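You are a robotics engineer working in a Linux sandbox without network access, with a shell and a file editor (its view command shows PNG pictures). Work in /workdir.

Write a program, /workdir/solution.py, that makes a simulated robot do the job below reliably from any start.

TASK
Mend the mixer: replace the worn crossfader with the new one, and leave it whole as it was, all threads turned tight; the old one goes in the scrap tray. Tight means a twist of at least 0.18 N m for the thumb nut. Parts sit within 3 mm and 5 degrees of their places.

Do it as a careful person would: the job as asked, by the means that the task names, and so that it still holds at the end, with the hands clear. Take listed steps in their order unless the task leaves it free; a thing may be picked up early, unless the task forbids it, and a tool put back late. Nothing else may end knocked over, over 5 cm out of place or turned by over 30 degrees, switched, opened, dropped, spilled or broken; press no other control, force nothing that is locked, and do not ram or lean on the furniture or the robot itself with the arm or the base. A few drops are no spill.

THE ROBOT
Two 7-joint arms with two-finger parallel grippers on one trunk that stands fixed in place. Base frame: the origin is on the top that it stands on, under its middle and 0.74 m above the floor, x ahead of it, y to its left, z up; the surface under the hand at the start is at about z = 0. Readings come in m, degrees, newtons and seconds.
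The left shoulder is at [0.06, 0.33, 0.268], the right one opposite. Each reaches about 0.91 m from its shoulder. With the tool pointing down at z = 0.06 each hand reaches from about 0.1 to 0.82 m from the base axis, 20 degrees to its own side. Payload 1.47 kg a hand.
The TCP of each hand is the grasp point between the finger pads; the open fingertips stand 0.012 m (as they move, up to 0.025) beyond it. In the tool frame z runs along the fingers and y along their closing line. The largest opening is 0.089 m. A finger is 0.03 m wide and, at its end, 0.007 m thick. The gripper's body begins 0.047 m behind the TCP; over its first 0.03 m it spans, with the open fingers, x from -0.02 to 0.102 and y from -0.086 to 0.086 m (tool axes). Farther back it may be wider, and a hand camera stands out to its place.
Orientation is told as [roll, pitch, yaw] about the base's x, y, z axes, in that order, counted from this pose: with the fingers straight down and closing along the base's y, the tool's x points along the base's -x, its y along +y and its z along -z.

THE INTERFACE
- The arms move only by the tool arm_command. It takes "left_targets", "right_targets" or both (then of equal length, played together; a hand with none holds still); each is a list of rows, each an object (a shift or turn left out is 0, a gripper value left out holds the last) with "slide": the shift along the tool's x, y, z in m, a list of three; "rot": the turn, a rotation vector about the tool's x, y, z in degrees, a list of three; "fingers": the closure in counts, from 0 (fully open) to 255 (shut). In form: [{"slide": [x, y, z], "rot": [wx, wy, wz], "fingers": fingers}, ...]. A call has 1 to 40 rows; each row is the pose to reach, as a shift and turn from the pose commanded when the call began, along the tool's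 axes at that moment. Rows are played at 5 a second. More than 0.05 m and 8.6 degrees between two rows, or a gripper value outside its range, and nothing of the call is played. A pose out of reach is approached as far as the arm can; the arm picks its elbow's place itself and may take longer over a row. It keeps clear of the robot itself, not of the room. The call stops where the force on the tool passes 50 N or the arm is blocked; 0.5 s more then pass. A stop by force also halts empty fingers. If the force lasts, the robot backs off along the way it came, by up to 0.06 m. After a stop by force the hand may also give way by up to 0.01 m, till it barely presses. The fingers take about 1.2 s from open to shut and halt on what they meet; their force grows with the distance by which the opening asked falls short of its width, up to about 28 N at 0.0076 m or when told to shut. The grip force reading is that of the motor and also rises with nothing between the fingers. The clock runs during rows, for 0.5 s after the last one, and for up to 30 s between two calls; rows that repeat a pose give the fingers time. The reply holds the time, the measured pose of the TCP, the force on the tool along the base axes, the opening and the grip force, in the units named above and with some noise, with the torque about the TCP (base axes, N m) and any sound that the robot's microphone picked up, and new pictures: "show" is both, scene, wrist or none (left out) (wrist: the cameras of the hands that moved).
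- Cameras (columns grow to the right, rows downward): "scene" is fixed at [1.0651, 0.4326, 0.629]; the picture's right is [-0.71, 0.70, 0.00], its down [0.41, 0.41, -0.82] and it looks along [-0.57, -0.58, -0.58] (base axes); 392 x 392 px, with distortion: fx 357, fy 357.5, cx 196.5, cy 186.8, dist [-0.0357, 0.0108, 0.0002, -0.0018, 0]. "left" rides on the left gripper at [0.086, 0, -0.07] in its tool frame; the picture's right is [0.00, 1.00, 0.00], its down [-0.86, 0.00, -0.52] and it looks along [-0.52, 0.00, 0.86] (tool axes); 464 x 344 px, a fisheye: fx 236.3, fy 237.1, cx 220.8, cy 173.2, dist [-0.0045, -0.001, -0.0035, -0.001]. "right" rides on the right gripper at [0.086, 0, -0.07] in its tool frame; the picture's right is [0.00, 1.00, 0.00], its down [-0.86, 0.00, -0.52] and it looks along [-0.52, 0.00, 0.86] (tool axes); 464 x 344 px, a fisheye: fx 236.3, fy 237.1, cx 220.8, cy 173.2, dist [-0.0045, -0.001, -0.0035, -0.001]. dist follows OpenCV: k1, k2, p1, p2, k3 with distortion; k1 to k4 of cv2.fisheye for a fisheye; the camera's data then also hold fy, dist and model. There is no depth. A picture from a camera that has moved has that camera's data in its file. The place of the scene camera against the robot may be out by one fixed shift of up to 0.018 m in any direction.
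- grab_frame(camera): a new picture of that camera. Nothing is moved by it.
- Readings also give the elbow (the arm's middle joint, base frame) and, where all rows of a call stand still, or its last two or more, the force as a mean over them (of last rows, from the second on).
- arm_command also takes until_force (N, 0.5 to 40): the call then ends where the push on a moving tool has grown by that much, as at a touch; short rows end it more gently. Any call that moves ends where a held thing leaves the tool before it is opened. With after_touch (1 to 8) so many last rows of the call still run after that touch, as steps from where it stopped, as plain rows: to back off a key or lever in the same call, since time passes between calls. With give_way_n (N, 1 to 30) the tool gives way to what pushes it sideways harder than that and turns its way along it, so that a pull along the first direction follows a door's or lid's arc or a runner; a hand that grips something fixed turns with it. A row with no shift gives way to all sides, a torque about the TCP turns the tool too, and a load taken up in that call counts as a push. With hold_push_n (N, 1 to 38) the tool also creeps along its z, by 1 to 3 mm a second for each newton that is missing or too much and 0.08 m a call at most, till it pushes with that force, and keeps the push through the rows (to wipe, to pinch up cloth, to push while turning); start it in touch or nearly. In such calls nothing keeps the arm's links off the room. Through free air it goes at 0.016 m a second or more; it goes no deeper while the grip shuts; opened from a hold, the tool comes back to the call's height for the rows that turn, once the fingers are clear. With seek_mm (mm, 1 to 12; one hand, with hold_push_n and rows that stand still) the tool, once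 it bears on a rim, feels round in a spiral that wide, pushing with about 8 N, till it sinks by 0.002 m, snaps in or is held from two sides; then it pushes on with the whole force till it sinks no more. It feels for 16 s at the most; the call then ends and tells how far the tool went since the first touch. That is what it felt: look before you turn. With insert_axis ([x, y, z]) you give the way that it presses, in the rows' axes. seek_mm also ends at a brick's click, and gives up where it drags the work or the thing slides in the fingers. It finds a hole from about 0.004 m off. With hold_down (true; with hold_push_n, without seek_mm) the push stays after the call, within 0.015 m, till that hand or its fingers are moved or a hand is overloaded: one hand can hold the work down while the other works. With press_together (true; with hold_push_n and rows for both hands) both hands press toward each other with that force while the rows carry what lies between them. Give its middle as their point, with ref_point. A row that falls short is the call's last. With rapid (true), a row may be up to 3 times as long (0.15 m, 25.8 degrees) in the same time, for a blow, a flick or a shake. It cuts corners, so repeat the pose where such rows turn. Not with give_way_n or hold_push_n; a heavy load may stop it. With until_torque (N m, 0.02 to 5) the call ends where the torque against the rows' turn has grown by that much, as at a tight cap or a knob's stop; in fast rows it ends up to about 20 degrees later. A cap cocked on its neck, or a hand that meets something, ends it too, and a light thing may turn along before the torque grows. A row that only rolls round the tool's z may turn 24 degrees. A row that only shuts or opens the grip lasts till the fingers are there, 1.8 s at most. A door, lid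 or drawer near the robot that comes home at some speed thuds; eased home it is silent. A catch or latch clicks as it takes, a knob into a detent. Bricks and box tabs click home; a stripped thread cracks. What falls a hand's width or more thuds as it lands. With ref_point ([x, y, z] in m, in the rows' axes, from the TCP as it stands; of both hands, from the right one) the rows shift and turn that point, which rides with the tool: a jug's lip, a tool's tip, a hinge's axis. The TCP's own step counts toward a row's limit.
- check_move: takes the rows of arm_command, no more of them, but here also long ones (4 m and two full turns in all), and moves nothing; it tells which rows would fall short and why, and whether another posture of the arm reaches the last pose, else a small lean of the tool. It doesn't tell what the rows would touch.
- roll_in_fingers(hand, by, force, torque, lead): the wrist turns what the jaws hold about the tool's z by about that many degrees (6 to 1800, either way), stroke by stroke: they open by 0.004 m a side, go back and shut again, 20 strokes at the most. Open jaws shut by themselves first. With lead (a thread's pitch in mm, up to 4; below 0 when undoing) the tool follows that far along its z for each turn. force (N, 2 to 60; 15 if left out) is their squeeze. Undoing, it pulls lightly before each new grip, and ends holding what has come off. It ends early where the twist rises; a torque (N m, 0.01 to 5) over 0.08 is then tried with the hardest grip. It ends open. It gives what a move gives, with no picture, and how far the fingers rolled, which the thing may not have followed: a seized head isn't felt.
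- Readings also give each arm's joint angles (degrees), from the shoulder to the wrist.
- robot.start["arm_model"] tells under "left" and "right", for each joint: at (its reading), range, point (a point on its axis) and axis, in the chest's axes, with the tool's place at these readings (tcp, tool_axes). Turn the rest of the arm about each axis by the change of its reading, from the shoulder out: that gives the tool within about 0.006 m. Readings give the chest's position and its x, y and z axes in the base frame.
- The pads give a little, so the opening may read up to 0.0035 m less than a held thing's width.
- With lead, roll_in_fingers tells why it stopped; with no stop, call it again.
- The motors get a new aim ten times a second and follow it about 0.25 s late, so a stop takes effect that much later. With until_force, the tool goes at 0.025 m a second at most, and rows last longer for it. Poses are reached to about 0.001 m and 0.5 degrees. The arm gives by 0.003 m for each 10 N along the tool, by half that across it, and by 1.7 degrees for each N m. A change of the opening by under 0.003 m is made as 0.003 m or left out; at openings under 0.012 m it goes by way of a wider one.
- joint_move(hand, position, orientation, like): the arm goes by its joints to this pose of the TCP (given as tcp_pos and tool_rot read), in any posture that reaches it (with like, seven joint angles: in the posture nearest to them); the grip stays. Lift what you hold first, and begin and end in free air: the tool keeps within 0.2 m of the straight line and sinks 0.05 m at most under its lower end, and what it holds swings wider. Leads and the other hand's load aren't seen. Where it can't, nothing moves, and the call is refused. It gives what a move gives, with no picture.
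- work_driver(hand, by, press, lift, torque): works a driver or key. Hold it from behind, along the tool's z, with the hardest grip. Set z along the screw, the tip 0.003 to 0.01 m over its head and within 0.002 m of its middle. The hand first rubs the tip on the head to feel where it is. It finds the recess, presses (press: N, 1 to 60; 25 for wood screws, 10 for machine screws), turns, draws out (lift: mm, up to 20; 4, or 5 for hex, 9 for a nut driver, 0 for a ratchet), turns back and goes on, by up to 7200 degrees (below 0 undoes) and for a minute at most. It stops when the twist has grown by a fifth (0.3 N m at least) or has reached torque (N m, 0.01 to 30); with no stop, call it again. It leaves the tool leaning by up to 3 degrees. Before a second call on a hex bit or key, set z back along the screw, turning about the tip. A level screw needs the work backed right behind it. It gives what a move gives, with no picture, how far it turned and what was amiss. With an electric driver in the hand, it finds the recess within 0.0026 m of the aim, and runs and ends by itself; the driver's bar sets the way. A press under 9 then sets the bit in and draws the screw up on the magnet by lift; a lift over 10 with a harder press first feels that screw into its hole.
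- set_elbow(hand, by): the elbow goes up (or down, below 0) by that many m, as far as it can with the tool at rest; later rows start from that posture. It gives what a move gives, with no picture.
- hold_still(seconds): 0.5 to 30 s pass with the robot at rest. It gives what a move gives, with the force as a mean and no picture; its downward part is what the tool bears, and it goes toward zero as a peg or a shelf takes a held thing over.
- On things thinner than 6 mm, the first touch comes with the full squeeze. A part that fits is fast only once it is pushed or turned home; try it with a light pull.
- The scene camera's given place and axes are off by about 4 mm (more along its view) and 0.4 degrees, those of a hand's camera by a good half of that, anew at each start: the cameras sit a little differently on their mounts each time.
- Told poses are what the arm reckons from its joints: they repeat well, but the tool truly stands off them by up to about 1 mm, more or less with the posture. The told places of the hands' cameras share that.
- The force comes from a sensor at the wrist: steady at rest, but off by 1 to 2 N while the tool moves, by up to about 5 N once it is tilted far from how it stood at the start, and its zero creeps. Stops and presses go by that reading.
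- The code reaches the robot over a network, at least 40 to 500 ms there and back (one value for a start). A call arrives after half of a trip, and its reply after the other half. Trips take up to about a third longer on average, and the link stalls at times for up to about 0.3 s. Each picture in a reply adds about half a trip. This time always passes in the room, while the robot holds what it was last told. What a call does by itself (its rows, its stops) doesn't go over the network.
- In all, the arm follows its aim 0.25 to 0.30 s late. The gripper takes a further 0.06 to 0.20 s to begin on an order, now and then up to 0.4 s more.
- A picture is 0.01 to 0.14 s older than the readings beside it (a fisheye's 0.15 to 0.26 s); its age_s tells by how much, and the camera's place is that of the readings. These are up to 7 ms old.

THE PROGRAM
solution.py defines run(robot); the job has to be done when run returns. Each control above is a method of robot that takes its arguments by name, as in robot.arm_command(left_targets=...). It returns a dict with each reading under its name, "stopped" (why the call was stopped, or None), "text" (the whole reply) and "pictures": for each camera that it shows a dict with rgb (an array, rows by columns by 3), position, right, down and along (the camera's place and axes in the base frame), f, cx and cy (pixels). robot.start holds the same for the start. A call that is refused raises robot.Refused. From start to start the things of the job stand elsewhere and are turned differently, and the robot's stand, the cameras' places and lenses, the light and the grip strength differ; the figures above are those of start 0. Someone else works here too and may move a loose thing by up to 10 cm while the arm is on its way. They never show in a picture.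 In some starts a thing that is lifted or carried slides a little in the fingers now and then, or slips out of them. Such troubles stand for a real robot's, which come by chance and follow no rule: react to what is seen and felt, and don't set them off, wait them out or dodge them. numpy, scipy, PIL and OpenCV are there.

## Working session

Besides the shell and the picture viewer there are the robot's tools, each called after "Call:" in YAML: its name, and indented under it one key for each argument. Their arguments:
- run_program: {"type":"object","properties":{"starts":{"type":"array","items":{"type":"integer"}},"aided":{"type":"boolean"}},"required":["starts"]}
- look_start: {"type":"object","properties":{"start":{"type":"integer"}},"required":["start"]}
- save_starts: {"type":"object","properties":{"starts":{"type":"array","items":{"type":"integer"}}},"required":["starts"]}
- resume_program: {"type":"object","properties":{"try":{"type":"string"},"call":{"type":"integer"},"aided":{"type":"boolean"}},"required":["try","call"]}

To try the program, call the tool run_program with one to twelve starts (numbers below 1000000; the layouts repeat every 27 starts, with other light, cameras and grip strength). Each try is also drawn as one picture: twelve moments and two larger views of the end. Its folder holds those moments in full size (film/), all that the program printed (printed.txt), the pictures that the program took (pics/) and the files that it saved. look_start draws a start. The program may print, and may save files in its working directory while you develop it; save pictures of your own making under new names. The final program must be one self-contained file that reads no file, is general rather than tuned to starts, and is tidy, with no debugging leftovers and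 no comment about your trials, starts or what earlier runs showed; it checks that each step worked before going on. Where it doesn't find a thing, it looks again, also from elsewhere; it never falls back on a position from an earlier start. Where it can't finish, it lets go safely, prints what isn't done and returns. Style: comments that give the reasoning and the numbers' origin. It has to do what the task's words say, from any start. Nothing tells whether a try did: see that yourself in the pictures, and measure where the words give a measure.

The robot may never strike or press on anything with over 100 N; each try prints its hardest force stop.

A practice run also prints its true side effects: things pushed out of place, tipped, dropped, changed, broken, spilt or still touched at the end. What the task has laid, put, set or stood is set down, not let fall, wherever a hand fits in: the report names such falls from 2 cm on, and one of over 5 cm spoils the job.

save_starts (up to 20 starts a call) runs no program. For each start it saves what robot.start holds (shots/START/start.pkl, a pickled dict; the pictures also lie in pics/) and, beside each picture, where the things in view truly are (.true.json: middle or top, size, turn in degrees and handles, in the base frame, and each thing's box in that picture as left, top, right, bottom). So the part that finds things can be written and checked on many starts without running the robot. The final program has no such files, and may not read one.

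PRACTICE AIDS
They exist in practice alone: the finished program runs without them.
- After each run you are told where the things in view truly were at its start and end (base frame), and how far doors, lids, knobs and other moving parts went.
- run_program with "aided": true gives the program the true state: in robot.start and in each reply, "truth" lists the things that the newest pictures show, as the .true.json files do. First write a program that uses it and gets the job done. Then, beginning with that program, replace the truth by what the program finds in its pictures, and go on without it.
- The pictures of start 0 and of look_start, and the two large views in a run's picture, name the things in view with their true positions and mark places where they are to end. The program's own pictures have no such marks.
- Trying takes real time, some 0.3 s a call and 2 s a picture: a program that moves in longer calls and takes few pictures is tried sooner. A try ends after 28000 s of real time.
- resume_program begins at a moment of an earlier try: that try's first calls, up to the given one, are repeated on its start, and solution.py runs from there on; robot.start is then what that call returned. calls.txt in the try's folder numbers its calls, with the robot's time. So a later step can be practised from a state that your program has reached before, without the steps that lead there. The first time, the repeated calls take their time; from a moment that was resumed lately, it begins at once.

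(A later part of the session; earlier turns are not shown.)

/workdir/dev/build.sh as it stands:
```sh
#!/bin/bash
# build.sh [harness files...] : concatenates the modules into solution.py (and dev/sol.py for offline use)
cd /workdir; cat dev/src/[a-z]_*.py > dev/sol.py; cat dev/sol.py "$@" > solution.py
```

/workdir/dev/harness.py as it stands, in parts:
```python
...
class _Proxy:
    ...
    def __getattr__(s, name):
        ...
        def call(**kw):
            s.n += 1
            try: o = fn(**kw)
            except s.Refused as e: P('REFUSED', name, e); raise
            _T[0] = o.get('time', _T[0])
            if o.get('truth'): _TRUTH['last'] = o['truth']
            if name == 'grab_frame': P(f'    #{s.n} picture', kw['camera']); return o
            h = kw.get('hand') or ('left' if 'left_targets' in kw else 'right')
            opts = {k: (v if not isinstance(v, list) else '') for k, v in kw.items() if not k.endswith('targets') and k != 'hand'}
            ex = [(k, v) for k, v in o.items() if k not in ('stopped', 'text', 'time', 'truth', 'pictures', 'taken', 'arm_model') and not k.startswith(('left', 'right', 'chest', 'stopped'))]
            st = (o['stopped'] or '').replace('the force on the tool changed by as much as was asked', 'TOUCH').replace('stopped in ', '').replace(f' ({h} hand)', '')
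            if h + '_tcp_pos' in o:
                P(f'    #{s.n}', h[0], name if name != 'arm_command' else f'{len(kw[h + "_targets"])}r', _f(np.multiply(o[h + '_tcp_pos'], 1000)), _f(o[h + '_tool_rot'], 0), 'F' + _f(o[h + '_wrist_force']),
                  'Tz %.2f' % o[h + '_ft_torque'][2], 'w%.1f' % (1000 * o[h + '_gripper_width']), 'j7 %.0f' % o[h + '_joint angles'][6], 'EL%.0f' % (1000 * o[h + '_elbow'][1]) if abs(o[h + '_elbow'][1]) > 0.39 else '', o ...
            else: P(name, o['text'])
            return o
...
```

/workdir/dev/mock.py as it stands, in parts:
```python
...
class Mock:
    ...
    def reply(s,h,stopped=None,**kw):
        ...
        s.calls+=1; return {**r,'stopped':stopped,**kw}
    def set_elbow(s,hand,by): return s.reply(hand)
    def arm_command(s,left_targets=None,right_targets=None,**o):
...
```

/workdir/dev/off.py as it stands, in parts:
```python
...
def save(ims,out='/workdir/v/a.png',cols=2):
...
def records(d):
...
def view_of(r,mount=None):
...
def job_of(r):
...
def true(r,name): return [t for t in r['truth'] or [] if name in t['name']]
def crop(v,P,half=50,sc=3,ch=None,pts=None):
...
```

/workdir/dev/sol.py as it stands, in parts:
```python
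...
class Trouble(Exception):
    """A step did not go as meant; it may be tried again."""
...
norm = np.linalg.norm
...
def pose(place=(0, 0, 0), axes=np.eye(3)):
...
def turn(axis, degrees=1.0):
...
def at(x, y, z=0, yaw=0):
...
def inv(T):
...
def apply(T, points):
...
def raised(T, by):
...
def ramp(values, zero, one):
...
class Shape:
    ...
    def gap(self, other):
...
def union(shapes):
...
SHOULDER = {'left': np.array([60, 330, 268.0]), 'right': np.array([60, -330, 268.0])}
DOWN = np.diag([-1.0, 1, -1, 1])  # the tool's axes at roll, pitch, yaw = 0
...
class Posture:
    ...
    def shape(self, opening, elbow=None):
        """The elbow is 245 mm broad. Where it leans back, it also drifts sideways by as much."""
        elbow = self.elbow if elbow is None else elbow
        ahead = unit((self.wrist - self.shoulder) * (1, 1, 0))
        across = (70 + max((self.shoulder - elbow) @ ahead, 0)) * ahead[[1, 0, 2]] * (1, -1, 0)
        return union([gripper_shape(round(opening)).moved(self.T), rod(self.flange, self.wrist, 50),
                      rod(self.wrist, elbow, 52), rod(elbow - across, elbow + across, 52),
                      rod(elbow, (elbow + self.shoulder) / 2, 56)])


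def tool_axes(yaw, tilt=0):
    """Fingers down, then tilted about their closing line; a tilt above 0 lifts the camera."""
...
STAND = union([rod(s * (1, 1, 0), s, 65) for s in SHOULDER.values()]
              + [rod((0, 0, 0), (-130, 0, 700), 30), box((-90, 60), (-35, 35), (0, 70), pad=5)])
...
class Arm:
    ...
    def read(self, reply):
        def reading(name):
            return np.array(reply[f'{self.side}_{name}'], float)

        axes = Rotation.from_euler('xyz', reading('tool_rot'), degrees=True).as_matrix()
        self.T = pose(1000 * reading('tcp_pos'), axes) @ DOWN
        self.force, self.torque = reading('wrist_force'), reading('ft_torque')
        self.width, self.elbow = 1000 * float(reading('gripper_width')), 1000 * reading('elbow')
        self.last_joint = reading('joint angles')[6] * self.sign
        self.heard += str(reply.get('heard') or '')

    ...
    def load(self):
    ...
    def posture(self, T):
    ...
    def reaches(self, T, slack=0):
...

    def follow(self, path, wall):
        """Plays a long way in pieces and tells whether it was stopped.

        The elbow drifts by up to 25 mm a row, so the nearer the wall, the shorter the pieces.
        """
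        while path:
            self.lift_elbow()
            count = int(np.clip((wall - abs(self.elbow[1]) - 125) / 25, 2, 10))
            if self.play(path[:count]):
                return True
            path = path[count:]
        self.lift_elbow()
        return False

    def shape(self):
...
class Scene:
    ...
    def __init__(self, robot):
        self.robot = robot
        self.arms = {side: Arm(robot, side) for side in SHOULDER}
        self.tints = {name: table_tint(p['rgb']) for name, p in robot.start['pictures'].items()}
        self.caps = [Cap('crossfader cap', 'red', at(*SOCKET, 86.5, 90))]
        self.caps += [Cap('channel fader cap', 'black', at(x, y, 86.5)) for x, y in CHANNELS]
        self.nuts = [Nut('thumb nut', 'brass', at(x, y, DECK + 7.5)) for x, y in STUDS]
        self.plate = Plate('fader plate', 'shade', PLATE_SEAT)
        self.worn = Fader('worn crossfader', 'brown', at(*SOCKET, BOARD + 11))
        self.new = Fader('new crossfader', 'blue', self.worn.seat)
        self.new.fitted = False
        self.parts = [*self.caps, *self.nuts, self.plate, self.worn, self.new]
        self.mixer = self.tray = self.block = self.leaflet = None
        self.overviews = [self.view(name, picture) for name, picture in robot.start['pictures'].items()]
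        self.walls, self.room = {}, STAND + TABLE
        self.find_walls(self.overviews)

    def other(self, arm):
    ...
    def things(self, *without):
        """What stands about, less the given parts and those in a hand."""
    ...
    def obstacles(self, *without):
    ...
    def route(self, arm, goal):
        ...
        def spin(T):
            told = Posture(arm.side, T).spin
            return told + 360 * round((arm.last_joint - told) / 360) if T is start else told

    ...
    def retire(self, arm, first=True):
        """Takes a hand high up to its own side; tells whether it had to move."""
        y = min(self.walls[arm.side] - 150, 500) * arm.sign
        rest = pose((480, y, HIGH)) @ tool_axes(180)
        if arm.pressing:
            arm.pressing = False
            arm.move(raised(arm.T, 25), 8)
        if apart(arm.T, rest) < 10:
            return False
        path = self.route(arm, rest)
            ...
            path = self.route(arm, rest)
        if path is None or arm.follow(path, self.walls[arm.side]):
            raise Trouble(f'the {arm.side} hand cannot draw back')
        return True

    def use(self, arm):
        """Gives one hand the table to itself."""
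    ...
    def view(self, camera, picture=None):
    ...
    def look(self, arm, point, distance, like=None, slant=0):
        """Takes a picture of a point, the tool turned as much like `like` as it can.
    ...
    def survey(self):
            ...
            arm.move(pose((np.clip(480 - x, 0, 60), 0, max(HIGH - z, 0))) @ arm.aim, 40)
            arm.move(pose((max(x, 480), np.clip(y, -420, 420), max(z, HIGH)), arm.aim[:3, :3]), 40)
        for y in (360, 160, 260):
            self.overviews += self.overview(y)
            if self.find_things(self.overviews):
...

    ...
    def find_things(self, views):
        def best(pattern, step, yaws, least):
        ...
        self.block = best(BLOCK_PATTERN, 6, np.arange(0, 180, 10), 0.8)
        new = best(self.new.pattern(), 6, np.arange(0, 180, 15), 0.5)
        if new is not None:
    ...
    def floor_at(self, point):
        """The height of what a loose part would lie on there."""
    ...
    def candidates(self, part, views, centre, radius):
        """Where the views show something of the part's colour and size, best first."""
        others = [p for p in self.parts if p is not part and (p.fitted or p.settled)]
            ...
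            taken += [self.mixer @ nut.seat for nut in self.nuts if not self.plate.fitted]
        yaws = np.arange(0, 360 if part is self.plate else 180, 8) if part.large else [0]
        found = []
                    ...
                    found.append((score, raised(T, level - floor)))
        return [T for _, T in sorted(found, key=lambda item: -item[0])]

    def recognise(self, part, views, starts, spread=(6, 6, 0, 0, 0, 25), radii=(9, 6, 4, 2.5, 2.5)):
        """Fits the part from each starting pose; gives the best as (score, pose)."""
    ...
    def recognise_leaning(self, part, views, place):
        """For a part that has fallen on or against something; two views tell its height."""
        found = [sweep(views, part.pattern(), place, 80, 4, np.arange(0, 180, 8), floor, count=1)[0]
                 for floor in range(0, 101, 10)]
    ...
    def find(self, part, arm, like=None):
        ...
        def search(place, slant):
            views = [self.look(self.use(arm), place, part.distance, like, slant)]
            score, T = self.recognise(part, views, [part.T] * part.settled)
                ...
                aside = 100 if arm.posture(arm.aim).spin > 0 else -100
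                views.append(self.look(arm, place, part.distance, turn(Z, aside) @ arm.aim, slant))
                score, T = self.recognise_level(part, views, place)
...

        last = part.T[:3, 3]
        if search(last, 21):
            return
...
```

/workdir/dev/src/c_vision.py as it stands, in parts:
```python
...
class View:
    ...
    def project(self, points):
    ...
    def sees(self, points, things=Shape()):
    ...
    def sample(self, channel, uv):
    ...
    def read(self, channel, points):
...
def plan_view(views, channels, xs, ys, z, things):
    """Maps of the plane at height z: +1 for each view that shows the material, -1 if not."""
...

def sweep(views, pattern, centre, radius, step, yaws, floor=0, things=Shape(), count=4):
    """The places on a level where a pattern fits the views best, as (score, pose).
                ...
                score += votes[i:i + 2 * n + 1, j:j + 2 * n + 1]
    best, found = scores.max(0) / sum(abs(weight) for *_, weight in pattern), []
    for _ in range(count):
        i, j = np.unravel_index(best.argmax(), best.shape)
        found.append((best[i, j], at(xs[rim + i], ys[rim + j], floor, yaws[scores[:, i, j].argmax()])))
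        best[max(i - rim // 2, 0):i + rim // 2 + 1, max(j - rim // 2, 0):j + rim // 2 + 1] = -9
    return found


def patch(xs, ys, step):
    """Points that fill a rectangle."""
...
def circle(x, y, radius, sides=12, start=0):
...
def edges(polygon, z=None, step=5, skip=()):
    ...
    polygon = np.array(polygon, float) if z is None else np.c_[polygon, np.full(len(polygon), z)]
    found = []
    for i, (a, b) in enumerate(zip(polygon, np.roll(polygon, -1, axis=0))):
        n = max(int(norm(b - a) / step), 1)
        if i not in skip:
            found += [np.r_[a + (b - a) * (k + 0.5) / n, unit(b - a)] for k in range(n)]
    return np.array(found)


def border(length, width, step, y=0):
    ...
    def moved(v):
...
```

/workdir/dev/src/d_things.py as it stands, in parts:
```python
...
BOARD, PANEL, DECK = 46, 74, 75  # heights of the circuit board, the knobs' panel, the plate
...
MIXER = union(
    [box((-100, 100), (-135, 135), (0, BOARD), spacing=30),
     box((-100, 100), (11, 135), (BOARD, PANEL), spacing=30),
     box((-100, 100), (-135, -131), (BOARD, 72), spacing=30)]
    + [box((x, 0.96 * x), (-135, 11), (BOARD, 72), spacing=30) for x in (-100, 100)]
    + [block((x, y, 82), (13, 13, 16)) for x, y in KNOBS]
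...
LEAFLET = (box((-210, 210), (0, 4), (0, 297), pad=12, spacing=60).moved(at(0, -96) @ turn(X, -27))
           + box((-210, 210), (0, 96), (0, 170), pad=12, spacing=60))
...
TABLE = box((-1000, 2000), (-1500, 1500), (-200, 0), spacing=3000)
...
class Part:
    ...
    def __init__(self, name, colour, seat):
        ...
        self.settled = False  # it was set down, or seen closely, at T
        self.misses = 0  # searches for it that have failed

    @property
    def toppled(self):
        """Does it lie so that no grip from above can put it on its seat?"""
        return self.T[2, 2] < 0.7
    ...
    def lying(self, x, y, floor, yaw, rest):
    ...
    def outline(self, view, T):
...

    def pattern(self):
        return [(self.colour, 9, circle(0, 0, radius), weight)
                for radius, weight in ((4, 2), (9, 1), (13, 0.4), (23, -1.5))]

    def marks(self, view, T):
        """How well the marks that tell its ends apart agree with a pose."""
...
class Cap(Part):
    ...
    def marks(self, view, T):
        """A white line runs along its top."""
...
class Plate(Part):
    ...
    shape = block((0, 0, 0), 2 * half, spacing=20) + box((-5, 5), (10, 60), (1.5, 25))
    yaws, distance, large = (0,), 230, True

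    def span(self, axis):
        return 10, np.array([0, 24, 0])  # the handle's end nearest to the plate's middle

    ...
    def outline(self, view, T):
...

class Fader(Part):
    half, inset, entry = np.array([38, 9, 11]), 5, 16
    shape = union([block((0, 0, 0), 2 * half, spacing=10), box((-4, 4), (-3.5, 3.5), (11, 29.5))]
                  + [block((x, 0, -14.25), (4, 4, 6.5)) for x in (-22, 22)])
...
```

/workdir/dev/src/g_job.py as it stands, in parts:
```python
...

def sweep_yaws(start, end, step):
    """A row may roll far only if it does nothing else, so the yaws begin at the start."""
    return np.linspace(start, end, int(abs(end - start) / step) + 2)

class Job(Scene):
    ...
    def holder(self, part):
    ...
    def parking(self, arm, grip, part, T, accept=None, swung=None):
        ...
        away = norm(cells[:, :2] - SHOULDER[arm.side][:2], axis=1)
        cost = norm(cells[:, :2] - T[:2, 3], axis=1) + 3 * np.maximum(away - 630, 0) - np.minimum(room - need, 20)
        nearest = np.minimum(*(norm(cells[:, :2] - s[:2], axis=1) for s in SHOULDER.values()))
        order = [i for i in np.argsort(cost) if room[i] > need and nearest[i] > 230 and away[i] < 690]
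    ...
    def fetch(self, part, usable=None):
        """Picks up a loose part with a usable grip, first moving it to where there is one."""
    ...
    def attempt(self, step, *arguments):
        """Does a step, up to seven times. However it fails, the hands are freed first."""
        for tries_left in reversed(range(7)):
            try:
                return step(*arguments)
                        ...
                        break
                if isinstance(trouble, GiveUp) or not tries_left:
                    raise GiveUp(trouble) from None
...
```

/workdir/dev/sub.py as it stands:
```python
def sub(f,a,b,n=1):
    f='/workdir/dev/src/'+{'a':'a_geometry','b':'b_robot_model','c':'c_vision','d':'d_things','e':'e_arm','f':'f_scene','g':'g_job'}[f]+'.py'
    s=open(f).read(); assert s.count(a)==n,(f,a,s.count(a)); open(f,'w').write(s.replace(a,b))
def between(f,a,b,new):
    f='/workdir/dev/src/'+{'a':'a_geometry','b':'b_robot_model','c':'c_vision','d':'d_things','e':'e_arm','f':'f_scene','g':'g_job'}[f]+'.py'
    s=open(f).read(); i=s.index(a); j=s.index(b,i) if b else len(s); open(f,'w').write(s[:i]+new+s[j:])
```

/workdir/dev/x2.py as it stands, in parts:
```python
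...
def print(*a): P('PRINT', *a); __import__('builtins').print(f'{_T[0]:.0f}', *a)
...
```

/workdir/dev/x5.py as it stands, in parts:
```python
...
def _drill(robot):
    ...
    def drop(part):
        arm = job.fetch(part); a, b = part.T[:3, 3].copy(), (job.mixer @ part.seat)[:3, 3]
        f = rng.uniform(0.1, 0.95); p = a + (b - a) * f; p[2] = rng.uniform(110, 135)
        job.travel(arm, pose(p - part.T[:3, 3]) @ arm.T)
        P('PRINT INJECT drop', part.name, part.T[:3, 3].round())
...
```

```bash
cd /workdir; sed -i 's/p=j.parts\[c\[.i.\]\]; p.settled=False/p=j.parts[c["i"]]; [setattr(q,"settled",q is not p and q is not j.new) for q in j.parts]/' v/evset.py; cat > v/t19.py <<'E'
import sys; sys.path.insert(0,'/workdir/dev')
from off import *
cases=pickle.load(open('v/cases.pkl','rb')); ims=[]
for n in map(int,sys.argv[1:]):
    c=cases[n]; j=job_of(c['r']); v=view_of(c['r']); p=j.parts[c["i"]]; [setattr(q,"settled",q is not p and q is not j.new) for q in j.parts]
    rng=np.random.default_rng(n); place=c['P']+np.r_[rng.uniform(-20,20,2),0]
    C=j.candidates(p,[v],place,60); print(n,[(T[:2,3]-c['P'][:2]).round().astype(int).tolist()+[int(T[2,3])] for T in C[:8]])
    s,T=j.recognise(p,[v],[p.lying(*c['P'][:2],j.floor_at(c['P']),yaw,rest) for rest,yaw in product(p.rests+p.leans,(0,45,90,135))]); print('   from truth %.2f'%s,(T[:3,3]-c['P']).round(1),T[2,:3].round(1),c['t']['tilt'])
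    pts=apply(T,p.outline(v,T)[:,:3]); ims.append(crop(v,c['P'],35,3,pts=pts[v.sees(pts,j.things(p))]))
save(ims,cols=4)
E
python3 v/t19.py 139 140 100 101 151 152 14 149 86 133 60 83
```

```text
139 [[-37, 13, 75], [39, 63, 75], [-51, -5, 75], [-63, 37, 75], [25, 61, 75]]
   from truth 1.06 [-1.  -0.5  0.5] [0. 0. 1.] 0
140 [[47, -27, 75], [33, -19, 75], [11, -1, 75], [-47, 7, 75], [-3, 17, 75]]
   from truth 1.01 [0.1 0.1 0.5] [0. 0. 1.] 0
100 [[-7, 36, 75], [-43, -16, 75], [-37, 20, 75], [-47, 40, 75], [-9, 8, 75]]
   from truth 1.04 [0.1 0.4 0.5] [0. 0. 1.] 1
101 [[-10, 16, 75], [-6, 36, 75], [-6, 2, 75], [62, 54, 75], [-20, 30, 75]]
   from truth 1.14 [-1.1  0.3  0.5] [0. 0. 1.] 1
151 [[2, 40, 75], [-38, 22, 75], [-18, -20, 75], [40, -26, 75], [-2, -30, 75]]
   from truth 0.55 [3.2 2.5 4. ] [-1.  0.  0.] 90
152 [[-23, -32, 75], [-69, -42, 75], [-37, -32, 75], [-11, -18, 75], [41, -4, 75]]
   from truth 0.61 [ 1.2 -0.   0. ] [0. 1. 0.] 90
14 [[-1, 8, 0], [-1, -6, 0], [-1, 22, 0], [-43, -20, 0]]
   from truth 0.55 [ 2. -1.  0.] [0. 1. 0.] 90
149 [[-1, 4, 0], [1, 18, 0], [1, -10, 0]]
   from truth 0.61 [0.7 1.6 1.5] [ 0.  0. -1.] 90
86 [[27, -47, 0], [-1, -7, 0], [15, -33, 0], [1, -21, 0], [-15, -11, 0]]
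   from truth 1.14 [-0.5 -1.3 -0.5] [0. 0. 1.] 0
133 [[-5, 4, 0], [53, 52, 0], [-3, 18, 0], [-3, -10, 0], [39, 56, 0]]
   from truth 0.71 [-3.4  1.1  0. ] [-0.  1.  0.] 90
60 [[-3, -5, 0], [11, -3, 0], [-17, -5, 0]]
   from truth 0.77 [-1.9 -0.9 -0.5] [0. 0. 1.] 0
83 [[3, 6, 0], [-5, -8, 0]]
   from truth 0.78 [-2.1  1.1  0. ] [-1. -0.  0.] 90
```

View /workdir/v/a.png

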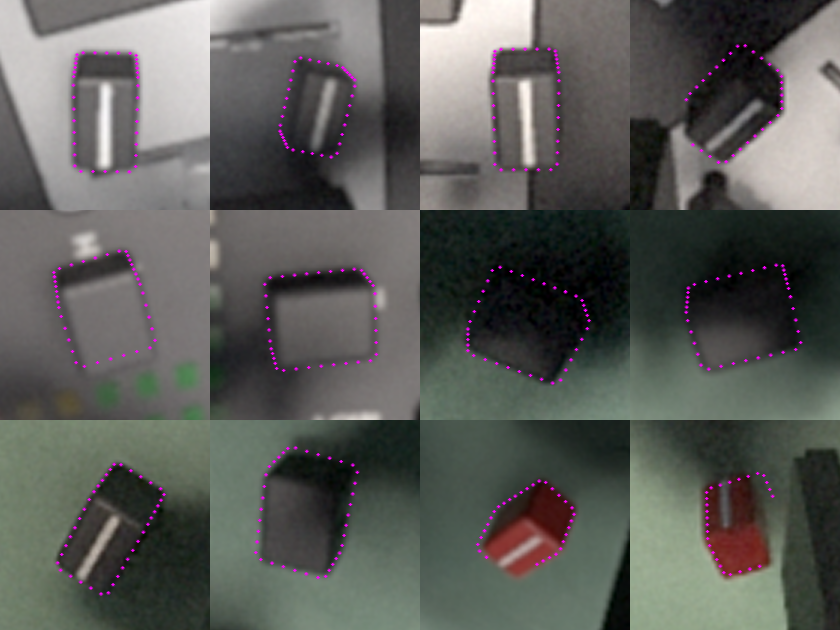

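```bash
cd /workdir; cat > v/t20.py <<'E'
import sys; sys.path.insert(0,'/workdir/dev')
from off import *
def islands(view, channel, centre, things, top=0.3, radii=range(6,16), pw=1, lo=0):
    points = centre + np.c_[patch((-75, 75), (-75, 75), 1), np.zeros(151 ** 2)]
    image = view.sample(channel, view.project(points).reshape(151, 151, 2))
    image[~view.sees(points, things).reshape(151, 151)] = np.nan
    def shifted(a, by): return np.roll(a, -np.rint(by).astype(int), (0, 1))
    score = 0
    for way in circle(0, 0, 1, 16):
        step = np.nan_to_num(np.clip((shifted(image, -way) - shifted(image, way)-lo) / top, 0, 1), nan=0.3)
        score = score + np.max([shifted(step, r * way) for r in radii], 0)**pw / 16
    score=cv2.GaussianBlur(score,(0,0),1.5)[15:-15,15:-15]; out=[]
    for _ in range(8):
        i,j=np.unravel_index(score.argmax(),score.shape); out.append((score[i,j],centre+(i-60,j-60,0))); score[max(i-7,0):i+8,max(j-7,0):j+8]=0
    return out
cases=pickle.load(open('v/cases.pkl','rb'))
opts=[dict(),dict(top=.5),dict(top=.2,lo=.1),dict(top=.4,lo=.1),dict(top=.3,radii=range(7,14)),dict(top=.15,lo=.05)]
res={}
for n,c in enumerate(cases):
    j=job_of(c['r']); v=view_of(c['r']); p=j.parts[c["i"]]; [setattr(q,"settled",q is not p and q is not j.new) for q in j.parts]
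    rng=np.random.default_rng(n); place=c['P']+np.r_[rng.uniform(-20,20,2),0]
    known=union([MIXER.moved(j.mixer)]+[q.shape.moved(q.T) for q in j.parts if q is not p and (q.fitted or q.settled)])
    def rank(L):
        d=[norm(P[:2]-c['P'][:2]) for P in L]; k=[i for i,x in enumerate(d) if x<7.5]; return (k[0],d[k[0]]) if k else (9,np.nan)
    res.setdefault((p.colour,'colour'),[]).append((n,*rank([T[:3,3] for T in j.candidates(p,[v],place,60)])))
    for k,o in enumerate(opts):
        res.setdefault((p.colour,str(o)),[]).append((n,*rank([P for s,P in islands(v,p.edge,np.r_[place[:2],j.floor_at(c['P'])+9],known,**o)])))
for k,a in sorted(res.items()):
    a=np.array(a); print(k,'first',(a[:,1]==0).sum(),'top3',(a[:,1]<3).sum(),'of',len(a),'d %.1f'%np.nanmean(a[:,2]),'missed',a[a[:,1]>=3,0].astype(int))
E
OMP_NUM_THREADS=1 python3 v/t20.py
```

```text
('black', 'colour') first 39 top3 54 of 61 d 3.4 missed [ 64 100 123 139 140 151 152]
('black', "{'top': 0.15, 'lo': 0.05}") first 48 top3 59 of 61 d 2.4 missed [151 152]
('black', "{'top': 0.2, 'lo': 0.1}") first 52 top3 58 of 61 d 2.4 missed [140 151 152]
('black', "{'top': 0.3, 'radii': range(7, 14)}") first 46 top3 58 of 61 d 2.8 missed [140 151 152]
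('black', "{'top': 0.4, 'lo': 0.1}") first 53 top3 59 of 61 d 2.2 missed [151 152]
('black', "{'top': 0.5}") first 53 top3 59 of 61 d 2.2 missed [151 152]
('black', '{}') first 52 top3 59 of 61 d 2.3 missed [151 152]
('brass', 'colour') first 47 top3 49 of 52 d 2.8 missed [ 1 19 75]
('brass', "{'top': 0.15, 'lo': 0.05}") first 48 top3 51 of 52 d 2.4 missed [75]
('brass', "{'top': 0.2, 'lo': 0.1}") first 49 top3 51 of 52 d 2.5 missed [75]
('brass', "{'top': 0.3, 'radii': range(7, 14)}") first 37 top3 51 of 52 d 2.7 missed [75]
('brass', "{'top': 0.4, 'lo': 0.1}") first 49 top3 51 of 52 d 2.5 missed [75]
('brass', "{'top': 0.5}") first 50 top3 51 of 52 d 2.5 missed [75]
('brass', '{}') first 49 top3 51 of 52 d 2.5 missed [75]
('red', 'colour') first 45 top3 46 of 46 d 3.1 missed []
('red', "{'top': 0.15, 'lo': 0.05}") first 46 top3 46 of 46 d 2.5 missed []
('red', "{'top': 0.2, 'lo': 0.1}") first 46 top3 46 of 46 d 2.4 missed []
('red', "{'top': 0.3, 'radii': range(7, 14)}") first 43 top3 46 of 46 d 2.5 missed []
('red', "{'top': 0.4, 'lo': 0.1}") first 46 top3 46 of 46 d 2.4 missed []
('red', "{'top': 0.5}") first 46 top3 46 of 46 d 2.4 missed []
('red', '{}') first 46 top3 46 of 46 d 2.5 missed []
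```

```bash
cd /workdir; cat > /tmp/e2.py <<'E'
import sys; sys.path.insert(0,'/workdir/dev')
from sub import *
sub('c','''    best, found = scores.max(0) / sum(abs(weight) for *_, weight in pattern), []
    for _ in range(count):
        i, j = np.unravel_index(best.argmax(), best.shape)
        found.append((best[i, j], at(xs[rim + i], ys[rim + j], floor, yaws[scores[:, i, j].argmax()])))
        best[max(i - rim // 2, 0):i + rim // 2 + 1, max(j - rim // 2, 0):j + rim // 2 + 1] = -9
    return found
''','''    best = scores.max(0) / sum(abs(weight) for *_, weight in pattern)
    return [(score, at(xs[rim + i], ys[rim + j], floor, yaws[scores[:, i, j].argmax()]))
            for score, i, j in peaks(best, rim // 2, count)]


def islands(views, channel, centre, radius, floor, things, count):
    """The places on a level that have an edge all round them, 6 to 15 mm off, as (score, pose).

    That finds a small part however it lies. The soft rim of a shadow gives no such edge.
    """
    def shifted(image, by):
        return np.roll(image, -np.rint(by).astype(int), (0, 1))

    step = 1 if radius < 100 else 2
    xs, ys = (c + np.arange(-radius - 16, radius + 17, step) for c in centre[:2])
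    rim, scores = 16 // step, []
    for view in views:
        image = plan_view([view], [channel], xs, ys, floor + 9, things)[channel]
        image[image == 0], score = np.nan, 0  # out of sight
        for way in circle(0, 0, 1, 16):
            edge = np.nan_to_num(ramp(shifted(image, -way) - shifted(image, way), 0, 1), nan=0.25)
            score += np.max([shifted(edge, way * r / step) for r in range(6, 16, step)], axis=0) / 16
        scores.append(cv2.GaussianBlur(score, (0, 0), 1.5 / step)[rim:-rim, rim:-rim])
    return [(score, at(xs[rim + i], ys[rim + j], floor))
            for score, i, j in peaks(np.max(scores, axis=0), 10 // step, count)]
''')
sub('c','''def sweep(views, pattern,''','''def peaks(scores, spacing, count):
    """The highest cells of a map, that far apart, as (score, i, j)."""
    for _ in range(count):
        i, j = np.unravel_index(scores.argmax(), scores.shape)
        yield scores[i, j], i, j
        scores[max(i - spacing, 0):i + spacing + 1, max(j - spacing, 0):j + spacing + 1] = -9


def sweep(views, pattern,''')
E
python3 /tmp/e2.py; dev/build.sh; cat > v/t21.py <<'E'
import sys; sys.path.insert(0,'/workdir/dev')
from off import *
import os
from multiprocessing import Pool
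def work(run):
    R=records(run); res=[]; seen=set()
    for k,r in enumerate(R):
        if r['cam']=='scene' or r['mixer'] is None or not r['truth'] or any(t[2] is not None for t in r['tools'].values()): continue
        v=view_of(r); j=None
        if v.T[2,3]<250: continue
        for t in r['truth']:
            if not any(x in t['name'] for x in ('cap','nut')): continue
            P=np.multiply(t['centre'],1000); j=j or job_of(r); idx=[i for i,p in enumerate(j.parts[:5]) if p.name==t['name'] and not p.fitted]
            if not idx or any(norm(P-(r['mixer']@p.seat)[:3,3])<8 for p in j.parts): continue
            wide=v.T[2,3]>420; key=(tuple((P/3).round()),wide)
            if key in seen or not v.sees(P[None]+Z*8,MIXER.moved(j.mixer))[0] or norm(P-v.T[:3,3])>600: continue
            seen.add(key); p=min((j.parts[i] for i in idx),key=lambda p:norm(P-p.T[:3,3])); [setattr(q,"settled",q is not p and q is not j.new) for q in j.parts]
            c,rad=((450,0),600) if wide else (P+(50,-40,0),200)
            others=[q for q in j.parts if q is not p and (q.fitted or q.settled)]
            known=union([LEAFLET.moved(j.leaflet),MIXER.moved(j.mixer)]+[q.shape.moved(q.T) for q in others])
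            def rank(L):
                k=[i for i,T in enumerate(L) if norm(T[:2,3]-P[:2])<16]; return k[0] if k else 9
            f=[(s,T) for fl in (0,DECK) for s,T in islands([v],p.edge,c,rad,fl,known,8) if abs(j.floor_at(T[:3,3])-fl)<15 and all(norm((T-q.T)[:2,3])>12 for q in others if not q.large)]
            f.sort(key=lambda x:-x[0]); ri=rank([T for s,T in f])
            res.append((p.colour,wide,rank(j.candidates(p,[v],c,rad)),ri,f[ri][0] if ri<9 else 0))
    return res
with Pool(2) as P: res=sum(P.map(work,[d for d in sorted(os.listdir('runs')) if d[:3] in('022','025')]),[])
for col in ('black','brass','red'):
    for wide in (False,True):
        a=np.array([r[2:] for r in res if r[:2]==(col,wide)]); print(col,wide,len(a),'colour first/top3',(a[:,0]==0).sum(),(a[:,0]<3).sum(),'islands',(a[:,1]==0).sum(),(a[:,1]<3).sum(),np.percentile(a[a[:,2]>0,2],(0,10,50)).round(2))
E
time OMP_NUM_THREADS=1 python3 v/t21.py
```

```text
black False 29 colour first/top3 16 23 islands 25 27 [0.78 0.86 0.94]
black True 7 colour first/top3 2 3 islands 5 6 [0.88 0.89 0.93]
brass False 19 colour first/top3 17 17 islands 17 18 [0.77 0.77 0.87]
brass True 2 colour first/top3 2 2 islands 2 2 [0.73 0.75 0.83]
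red False 20 colour first/top3 17 18 islands 20 20 [0.65 0.85 0.96]
red True 5 colour first/top3 0 0 islands 5 5 [0.78 0.83 0.95]
real	1m39.105s
user	2m55.444s
sys	0m3.778s
```

```bash
cd /workdir; cat > /tmp/e3.py <<'E'
import sys; sys.path.insert(0,'/workdir/dev')
from sub import *
between('d',"""    def pattern(self):
        return [(self.colour, 9, circle""","    def marks(self, view, T):",'''    def search(self, views, centre, radius, floor, things):
        """Places on a level where it may lie, as (score, pose)."""
        if not self.large:
            return [found for found in islands(views, self.edge, centre, radius, floor, things, 6) if found[0] > 0.5]
        return [found for found in sweep(views, self.pattern, centre, radius, max(2, radius / 100),
                                         np.arange(0, 360, 8), floor, things, 5) if found[0] > 0.25]

''')
sub('d','''    yaws, distance, large = (0,), 230, True
''','''    yaws, distance, large = (0,), 230, True
    pattern = [('plain', 3, patch((-92, 92), (-65, 65), 22), 2), ('light', 3, patch((-92, 92), (-65, 65), 22), 1),
               ('plain', 3, border(222, 168, 20), -2), ('light', 15, patch((0, 0), (15, 55), 10), -0.7)]
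''')
between('d',"""
    def pattern(self):
        face = patch(""","\n\nclass Fader","")
sub('d','''    def pattern(self):
        return [(self.colour, 14, patch((-32, 32)''','''    @property
    def pattern(self):
        return [(self.colour, 14, patch((-32, 32)''')
sub('f',"self.new.pattern()","self.new.pattern")
sub('f',"part.pattern(), place, 80","part.pattern, place, 80")
between('f',"        yaws = np.arange(0, 360 if part is self.plate","        return [T for _, T in sorted(found",
"""        found = []
        for floor in {0, DECK, DECK if self.plate.fitted else BOARD}:
            for score, T in part.search(views, centre, radius, floor, known):
                level = self.floor_at(T[:3, 3])
                if abs(level - floor) < 15 and (part.large or all(norm((T - U)[:2, 3]) > 12 for U in taken)):
                    found.append((score, raised(T, level - floor)))
""")
sub('f','"""Where the views show something of the part\'s colour and size, best first."""','"""Where the views show something like the part that is no other known thing, best first."""')
E
python3 /tmp/e3.py; dev/build.sh; time OMP_NUM_THREADS=1 python3 v/evset.py
```

```text
5 2169 36 thumb [-172  -14   10] tilt 39 -> s 0.63 d 1 tilt 90 
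11 2172 36 chann [157 -28   7] tilt 90 -> s 0.95 d 3 tilt 90 
12 2172 37 chann [157 -28   7] tilt 90 -> s 0.79 d 5 tilt 90 
14 2172 56 chann [238   2   7] tilt 90 -> s 0.61 d 18 tilt 180 FALSE
19 2261 22 thumb [-22 -83  87] tilt 90 -> s 0.86 d 3 tilt 0 
20 2261 23 thumb [-22 -83  87] tilt 90 -> s 0.49 d 3 tilt 90 
25 2270 18 cross [-201 -147    7] tilt 90 -> s 0.89 d 1 tilt 180 
27 2270 28 chann [208 257   7] tilt 90 -> s 0.79 d 2 tilt 180 
44 2274 20 thumb [-297   11   12] tilt 90 -> s 0.85 d 3 tilt 38 
46 2280 18 thumb [-322 -164    8] tilt 180 -> s 0.70 d 2 tilt 38 
54 2280 31 thumb [-312 -312   13] tilt 90 -> s 0.74 d 3 tilt 0 
67 2561 52 chann [ 282 -270    7] tilt 90 -> s 0.87 d 1 tilt 180 
68 2561 53 chann [ 282 -270    7] tilt 90 -> s 0.79 d 1 tilt 180 
75 2561 69 thumb [-85  31 121] tilt 0 -> s 0.00 d 99 tilt -1 
83 2562 24 cross [  51 -234   11] tilt 90 -> s 0.70 d 7 tilt 90 
117 2569 90 thumb [-245 -143   13] tilt 90 -> s 0.89 d 3 tilt 38 
120 2572 16 cross [163  36   9] tilt 0 -> s 1.17 d 3 tilt 0 
133 2574 113 chann [116 177   7] tilt 90 -> s 0.66 d 5 tilt 180 
136 2574 134 chann [245 186   9] tilt 180 -> s 0.66 d 0 tilt 90 
140 2574 181 chann [-27 -10  83] tilt 0 -> s 0.55 d 2 tilt 90 
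141 2574 183 thumb [-183 -140   11] tilt 162 -> s 0.80 d 4 tilt 90 
142 2574 185 thumb [-183 -140   11] tilt 162 -> s 0.83 d 0 tilt 90 
150 2580 39 chann [150 246   7] tilt 90 -> s 0.61 d 1 tilt 180 
151 2580 75 chann [29 70 82] tilt 90 -> s 0.46 d 43 tilt 90 
152 2580 76 chann [29 70 82] tilt 90 -> s 0.37 d 23 tilt 90 
ok 134 false 1 of 159
real	2m10.119s
user	4m5.773s
sys	0m1.859s
```

```bash
cd /workdir; cat > /tmp/e4.py <<'E'
import sys; sys.path.insert(0,'/workdir/dev')
from sub import *
sub('d',"""        self.misses = 0  # searches for it that have failed
""","")
sub('e',"""        self.last_joint = reading('joint angles')[6] * self.sign
""","""        self.joints = reading('joint angles')
""")
sub('f',"round((arm.last_joint - told) / 360)","round((arm.sign * arm.joints[6] - told) / 360)")
sub('e','''    def follow(self, path, wall):''','''    def unwind(self, beyond):
        """Sets the shoulder straight, if its first joint is that far off. For free air only.

        While the upper arm stands upright, the first and third joints turn against each
        other; once one of them is near its stop, the arm has lost some of its reach.
        """
        x, y, _ = self.posture(self.T).wrist - SHOULDER[self.side]
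        facing = -self.sign * np.degrees(np.arctan2(y, x))
        if abs(self.joints[0] - facing) > beyond:
            angles = Rotation.from_matrix((self.aim @ DOWN)[:3, :3]).as_euler('xyz', degrees=True)
            with suppress(self.robot.Refused):
                self.read(self.robot.joint_move(hand=self.side, position=(self.aim[:3, 3] / 1000).tolist(),
                                                orientation=angles.tolist(),
                                                like=[float(facing), 0, 0, *self.joints[3:].tolist()]))

    def follow(self, path, wall):''')
sub('f',"""arm.aim[:3, :3]), 40)
        for y in (360""","""arm.aim[:3, :3]), 40)
            arm.unwind(15)
        for y in (360""")
sub('f',"""            raise Trouble(f'the {arm.side} hand cannot draw back')
""","""            raise Trouble(f'the {arm.side} hand cannot draw back')
        arm.unwind(70)
""")
sub('b',"across = (70 + max(","across = (100 + max(")
sub('b','"""The elbow is 245 mm broad. Where it leans back, it also drifts sideways by as much."""',
 '"""The elbow is 245 mm broad. It drifts sideways by 30 mm, and by as much again as it leans back."""')
sub('g',"""        cost = norm(cells[:, :2] - T[:2, 3], axis=1) + 3 * np.maximum(away - 630, 0) - np.minimum(room - need, 20)
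""","""        # The way is not to lead over the knobs: what slips there would be hard to get back.
        beyond = np.maximum(apply(inv(self.mixer), cells)[:, 1], 0) * (not part.large)
        cost = (norm(cells[:, :2] - T[:2, 3], axis=1) + 3 * np.maximum(away - 630, 0) + 1.5 * beyond
                - np.minimum(room - need, 20))
""")
sub('f',"""        self.walls, self.room = {}, STAND + TABLE
""","""        self.walls, self.room = {}, STAND + TABLE
        self.failures = 0  # of the step in hand
""")
sub('g',"""        for tries_left in reversed(range(7)):
""","""        for self.failures in range(TRIES):
""")
sub('g',"or not tries_left:","or self.failures == TRIES - 1:")
sub('g','"""Does a step, up to seven times. However it fails, the hands are freed first."""','"""Does a step, if need be again and again. However it fails, the hands are freed first."""')
sub('g',"""

def sweep_yaws""","""TRIES = 7


def sweep_yaws""")
sub('f',"""            views = [self.look(self.use(arm), place, part.distance, like, slant)]""","""            views = [self.look(self.use(arm), place, distance, like, slant)]""")
sub('f',"""views.append(self.look(arm, place, part.distance, turn(Z, aside)""","""views.append(self.look(arm, place, distance, turn(Z, aside)""")
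sub('f',"""        last = part.T[:3, 3]
        if search(last, 21):""","""        last, distance = part.T[:3, 3], part.distance
        if self.failures > 1:  # from another side and height, with other shadows
            like, distance = tool_axes(70 * self.failures), distance + 25 * ((self.failures - 1) % 3)
        if search(last, 21):""")
import re
s=open('/workdir/dev/harness.py').read() if False else None
E
python3 /tmp/e4.py; grep -n "^TRIES" -B3 -A4 dev/src/g_job.py
python3 - <<'E'
s=open('/workdir/dev/harness.py').read()
s=s.replace("""'j7 %.0f' % o[h + '_joint angles'][6], ""","""'j7 %.0f' % o[h + '_joint angles'][6], 'J1=%.0f' % o[h + '_joint angles'][0] if abs(o[h + '_joint angles'][0]) > 70 else '', """)
s=s.replace("""if name != 'arm_command' else""","""if name != 'arm_command' else""")
open('/workdir/dev/harness.py','w').write(s)
s=open('/workdir/dev/x5.py').read()
s=s.replace("""        arm = job.fetch(part); a, b""","""        arm = job.holder(part) or job.fetch(part); a, b""")
s=s.replace("""        f = rng.uniform(0.1, 0.95); p = a + (b - a) * f; p[2] = rng.uniform(110, 135)
""","""        for _ in range(30):
            f = rng.uniform(0.1, 0.95); p = a + (b - a) * f; p[2] = rng.uniform(110, 135); G = pose(p - part.T[:3, 3]) @ arm.T
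            if arm.reaches(G) and arm.posture(G).shape(40).gap(job.obstacles()) > 5: break
""")
open('/workdir/dev/x5.py','w').write(s)
s=open('/workdir/dev/mock.py').read()
s=s.replace("    def set_elbow(","    def joint_move(s,hand,**k): return s.reply(hand)\n    def set_elbow(")
open('/workdir/dev/mock.py','w').write(s)
E
dev/build.sh; time OMP_NUM_THREADS=1 python3 dev/mock.py | cut -c1-175
```

```text
5-TIGHT = 0.26  # the 0.18 asked for, with room for the sensor's noise and zero
6-BRACE = 25  # on the mixer's middle, this keeps it down against a pull of as much
7-FIRM = 30  # to click a part home or draw it off; at about 35 N it would slide in the fingers
8:TRIES = 7
9-
10-
11-def sweep_yaws(start, end, step):
12-    """A row may roll far only if it does nothing else, so the yaws begin at the start."""
1 ok 814s cpu 28 | h20(0,25) L|h35(0,55) L|L|<270> L|<270> L|L|h20(0,25) L|Re L @389,-279,90|L|<270> L|<270> L|L|L|L
0 ok 884s cpu 37 | h20(0,25) L|h35(0,55) L|h35(0,55) L|<270> L|<270> L|L|h20(0,25) L Re @460,-210,90|Re L @460,-210,90|L|<270> L|<270> L|L|L|L
3 ok 903s cpu 32 | h20(-28,25) L|h35(-28,55) R|h35(85,55) L|<270> R|<270> L|L|h20(-28,25) L|R32x R8e L @530,279,89|L|<270> R|<270> L|L|R|L
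2 ok 806s cpu 30 | h65(-40,-120) L|h35(-28,55) L|L|<270> L|<270> L|L|h20(-85,25) L|Re L @459,-209,90|L|<270> L|<270> L|L|L|L
5 ok 845s cpu 32 | h20(28,25) L|h35(28,25) L|h35(85,55) L|<270> L|<270> L|L|h20(28,25) L|R8x R8e L @669,-70,90|L|<270> L|<270> L|L|L|L
4 ok 1104s cpu 28 | h20(-28,25) L8|h35(0,55) L8|L|<80> L24|<270> L|L|h20(-28,25) L8 Re @460,-279,90|Re L8 @460,-279,89|L|<80> L24|<270> L|L|L-8|L8
6 ok 836s cpu 27 | h20(-28,25) L|h35(-28,55) L|L|<270> R|<270> L|L|h20(-28,25) L|R16e L @459,279,90|L|<270> R|<270> L|L|L|L
7 ok 1128s cpu 30 | h20(0,25) L|h35(-85,55) L|h35(0,55) L|<110> L24|<270> L|L|h20(0,25) L Re @460,-210,90|R8e L @460,-279,90|L|<110> L24|<270> L|L|L|L
8 ok 791s cpu 26 | h20(-28,25) L|h35(0,55) L|L|<270> L|<270> L|L|h20(-28,25) L|R16e L @459,-279,90|L|<270> L|<270> L|L|L|L
9 ok 1033s cpu 28 | h20(-28,25) L8|h35(-85,55) L|h20(0,55) L|<120> L16|<270> L|L|h20(-28,25) L8|R8e L8 @529,279,90|L|<120> L16|<270> L|L|L|L8
11 ok 841s cpu 31 | h20(-85,25) L|h35(-85,55) L|h35(0,55) L|<270> L|<270> L|L|h20(-85,25) L|R8e L @460,-280,89|L|<270> L|<270> L|L|L|L
10 ok 1053s cpu 38 | h20(28,25) R|R|h35(28,55) R|<270> R|<120> R24|R|h20(28,25) R|R8e Le R @529,279,239|R|<270> R|<120> R24|R|R|R
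13 ok 841s cpu 33 | h35(-28,25) L|h65(-85,-55) L|h35(0,55) L|<270> L|<270> L|L|h20(-85,25) L|R8e L @669,-140,90|L|<270> L|<270> L|L|L|L
12 ok 864s cpu 31 | h20(-28,25) L|h35(-28,55) L|L|<270> R|<270> L|L|h20(-28,25) L|R16x R8e L @530,280,90|L|<270> R|<270> L|L|L|L
15 ok 870s cpu 32 | h20(-28,25) L|h35(-28,55) L|L|<270> R|<270> L|L|h20(-28,25) L|R16x Re L @389,-280,90|L|<270> R|<270> L|L|L|L
14 ok 795s cpu 32 | h20(-28,25) L|h35(0,55) L|L|<270> L|<270> L|L|h20(28,25) L|R8e L @670,0,89|L|<270> L|<270> L|L|L|L
16 ok 799s cpu 29 | h65(-40,-120) L|L|L|<270> L|<270> L|L|h50(28,25) L|Re L @459,-210,90|L|<270> L|<270> L|L|R|L
18 ok 813s cpu 34 | h20(-28,25) L|h35(-28,55) L|L|<270> L|<270> L|L|h20(-28,25) L|Le R24 @460,279,239|L|<270> L|<270> L|L|L|L
19 ok 1135s cpu 32 | h20(0,25) L|h50(-28,25) R|h35(0,55) L|<120> R24|<270> L|R|h20(0,25) L Re @389,-280,90|Re L @390,-279,90|R|<120> R24|<270> L|L|R|L
20 ok 948s cpu 31 | h65(-40,-120) L|L|L|<270> L|<140> L16|L|h50(0,25) L|Le R16 @250,70,319|L|<270> L|<140> L16|L|L|L
21 ok 892s cpu 30 | h20(-28,25) L|h50(-28,25) L|L|<270> R|<270> L|L|h20(-85,25) L|R8x Re L @389,-279,90|L|<270> R|<270> L|L|L|L
22 ok 851s cpu 47 | h20(-28,25) L|h35(-28,55) L|L|<270> R|<270> L|L|h20(-28,25) L|R16x Re L @460,-209,89|L|<270> R|<270> L|L|L|L
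23 ok 814s cpu 25 | h20(28,25) L|h35(0,55) L|L|<270> L|<270> L|L|h20(28,25) L|R16e L @460,-280,89|L|<270> L|<270> L|L|L|L
24 ok 975s cpu 23 | h65(-40,-120) L|L|L|<270> L|<130> L24|L|h35(-85,25) L|Rx R8e L @459,280,89|L|<270> L|<130> L24|L|L|L
25 ok 1175s cpu 45 | h65(40,-120) L|h50(-40,-120) R|h50(40,-120) L|<270> L|<150> R-8|L|h20(28,25) R|L-32x L8e R @319,139,130|L|<270> L|<150> R-8|L|R|L
26 ok 789s cpu 30 | h65(-40,-120) L|L|L|<270> L|<270> L|L|h50(28,25) L|R16e L @459,-279,89|L|<270> L|<270> L|L|L|L
real	6m55.593s
user	13m37.:00s
sys	0m1.400s
```

Call:
look_start:
  start: 44

```text
time: 0.0
left_tcp_pos: [0.3681, 0.2807, 0.3689]
left_tool_rot: [0.0, 0.0, 0.1]
left_wrist_force: [0.0, 0.0, 0.0]
left_ft_torque: [0.01, 0.0, 0.0]
left_gripper_width: 0.0887
left_finger_force: 0.1
left_joint angles: [33.9, -33.4, -17.0, 122.4, -9.3, 89.8, -160.3]
left_elbow: [-0.0311, 0.4091, 0.5401]
right_tcp_pos: [0.3861, -0.067, 0.2955]
right_tool_rot: [-0.1, -0.1, 0.2]
right_wrist_force: [-0.2, -0.1, 0.1]
right_ft_torque: [0.03, -0.04, 0.0]
right_gripper_width: 0.0887
right_finger_force: 0.1
right_joint angles: [38.9, -11.6, 0.1, 118.1, -0.1, 73.5, -141.2]
right_elbow: [0.0541, -0.3352, 0.5659]
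chest position: [-0.0002, 0.0001, 0.268]
chest axes: [[1.0, 0.0004, 0.0], [-0.0004, 1.0, 0.0], [0.0, 0.0, 1.0]]
pictures: runs/028_start44/pics/000_scene.png, runs/028_start44/pics/000_right.png, runs/028_start44/pics/000_left.png
```

```bash
cd /workdir; ls runs/011_start17 shots/17 shots/17/pics; cat runs/011_start17/printed.txt | head; python3 -c "
import json,glob
for f in sorted(glob.glob('shots/17/pics/*scene*.true.json')):
    d=json.load(open(f)); 
    for t in (d if isinstance(d,list) else d.get('things',d)): print({k:v for k,v in t.items() if k in('name','centre','top','size','yaw','tilt')})
"; ls shots
```

```text
runs/011_start17:
calls.txt
film
film.png
log.txt
pics
printed.txt
solution.py
views.pkl

shots/17:
pics
start.pkl

shots/17/pics:
000_left.json
000_left.png
000_left.true.json
000_right.json
000_right.png
000_right.true.json
000_scene.json
000_scene.png
000_scene.true.json
 22), OPEN)
                ~~~~~~~~^^^^^
  File "solution.py", line 914, in use
    self.retire(self.other(arm))
    ~~~~~~~~~~~^^^^^^^^^^^^^^^^^
  File "solution.py", line 907, in retire
    raise Trouble(f'the {arm.side} hand cannot draw back')
<run_path>.Trouble: the right hand cannot draw back

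{'name': 'scratch mixer', 'centre': [0.616, 0.195, 0.045], 'size': [0.2, 0.27, 0.09], 'yaw': 133.0, 'tilt': 0}
{'name': 'fader plate', 'centre': [0.661, 0.236, 0.085], 'size': [0.2, 0.146, 0.027], 'yaw': 133.0, 'tilt': 0}
{'name': 'thumb nut', 'centre': [0.735, 0.201, 0.082], 'size': [0.026, 0.026, 0.015], 'yaw': 133.0, 'tilt': 0}
{'name': 'thumb nut', 'centre': [0.632, 0.313, 0.082], 'size': [0.026, 0.026, 0.015], 'yaw': 133.0, 'tilt': 0}
{'name': 'channel fader cap', 'centre': [0.666, 0.178, 0.086], 'size': [0.022, 0.014, 0.017], 'yaw': 133.0, 'tilt': 0}
{'name': 'channel fader cap', 'centre': [0.604, 0.246, 0.086], 'size': [0.022, 0.014, 0.017], 'yaw': 133.0, 'tilt': 0}
{'name': 'crossfader cap', 'centre': [0.682, 0.255, 0.086], 'size': [0.014, 0.022, 0.017], 'yaw': 133.0, 'tilt': 0}
{'name': 'worn crossfader', 'centre': [0.682, 0.255, 0.063], 'size': [0.076, 0.018, 0.047], 'yaw': 133.0, 'tilt': 0}
{'name': 'scrap', 'top': [0.55, -0.11, 0.004], 'size': [0.144, 0.104], 'yaw': 90.0}
{'name': 'leaflet', 'centre': [0.63, -0.144, 0.115], 'size': [0.42, 0.193, 0.265], 'yaw': -59.0, 'tilt': 93}
{'name': 'scrap tray', 'centre': [0.55, -0.11, 0.015], 'size': [0.15, 0.11, 0.03], 'yaw': 90.0, 'tilt': 0}
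0
1
10
11
12
13
14
15
16
17
18
19
2
20
21
22
23
24
25
26
27
3
38
4
44
5
52
6
7
71
79
8
9
98
```

View /workdir/runs/028_start44/pics/000_scene.png

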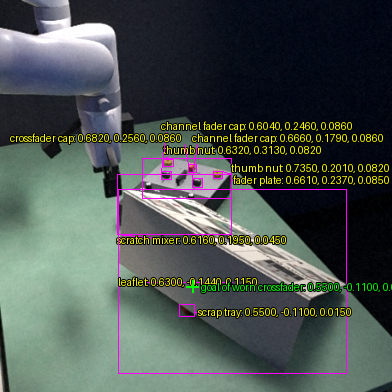

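```bash
cd /workdir; python3 -c "
import json,glob
for s in (17,44,71,98):
  seen={}
  for f in sorted(glob.glob(f'shots/{s}/pics/*.true.json')):
    d=json.load(open(f)); 
    for t in (d if isinstance(d,list) else d.get('things',d)):
        if t['name'] in ('leaflet','scrap tray','new crossfader','packing block','scratch mixer'): seen[t['name']]=(t['centre'],t['yaw'],t['tilt'])
  print(s,seen)
"; python3 - <<'E'
import sys; sys.path.insert(0,'/workdir/dev')
from off import *
R=records('011_start17'); print([(r['cam'],r['t']) for r in R]); 
save([r['rgb'] for r in R[:6]],cols=3)
E
```

```text
17 {'scratch mixer': ([0.616, 0.195, 0.045], 133.0, 0), 'leaflet': ([0.63, -0.144, 0.115], -59.0, 93), 'scrap tray': ([0.55, -0.11, 0.015], 90.0, 0)}
44 {'scratch mixer': ([0.616, 0.195, 0.045], 133.0, 0), 'leaflet': ([0.63, -0.144, 0.115], -59.0, 93), 'scrap tray': ([0.55, -0.11, 0.015], 90.0, 0)}
71 {'scratch mixer': ([0.616, 0.195, 0.045], 133.0, 0), 'leaflet': ([0.63, -0.144, 0.115], -59.0, 93), 'scrap tray': ([0.55, -0.11, 0.015], 90.0, 0)}
98 {'scratch mixer': ([0.616, 0.195, 0.045], 133.0, 0), 'leaflet': ([0.63, -0.144, 0.115], -59.0, 93), 'scrap tray': ([0.55, -0.11, 0.015], 90.0, 0), 'packing block': ([0.7, -0.09, 0.007], 90.0, 0)}
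[('scene', 0.0), ('right', 0.0), ('left', 0.0)]
```

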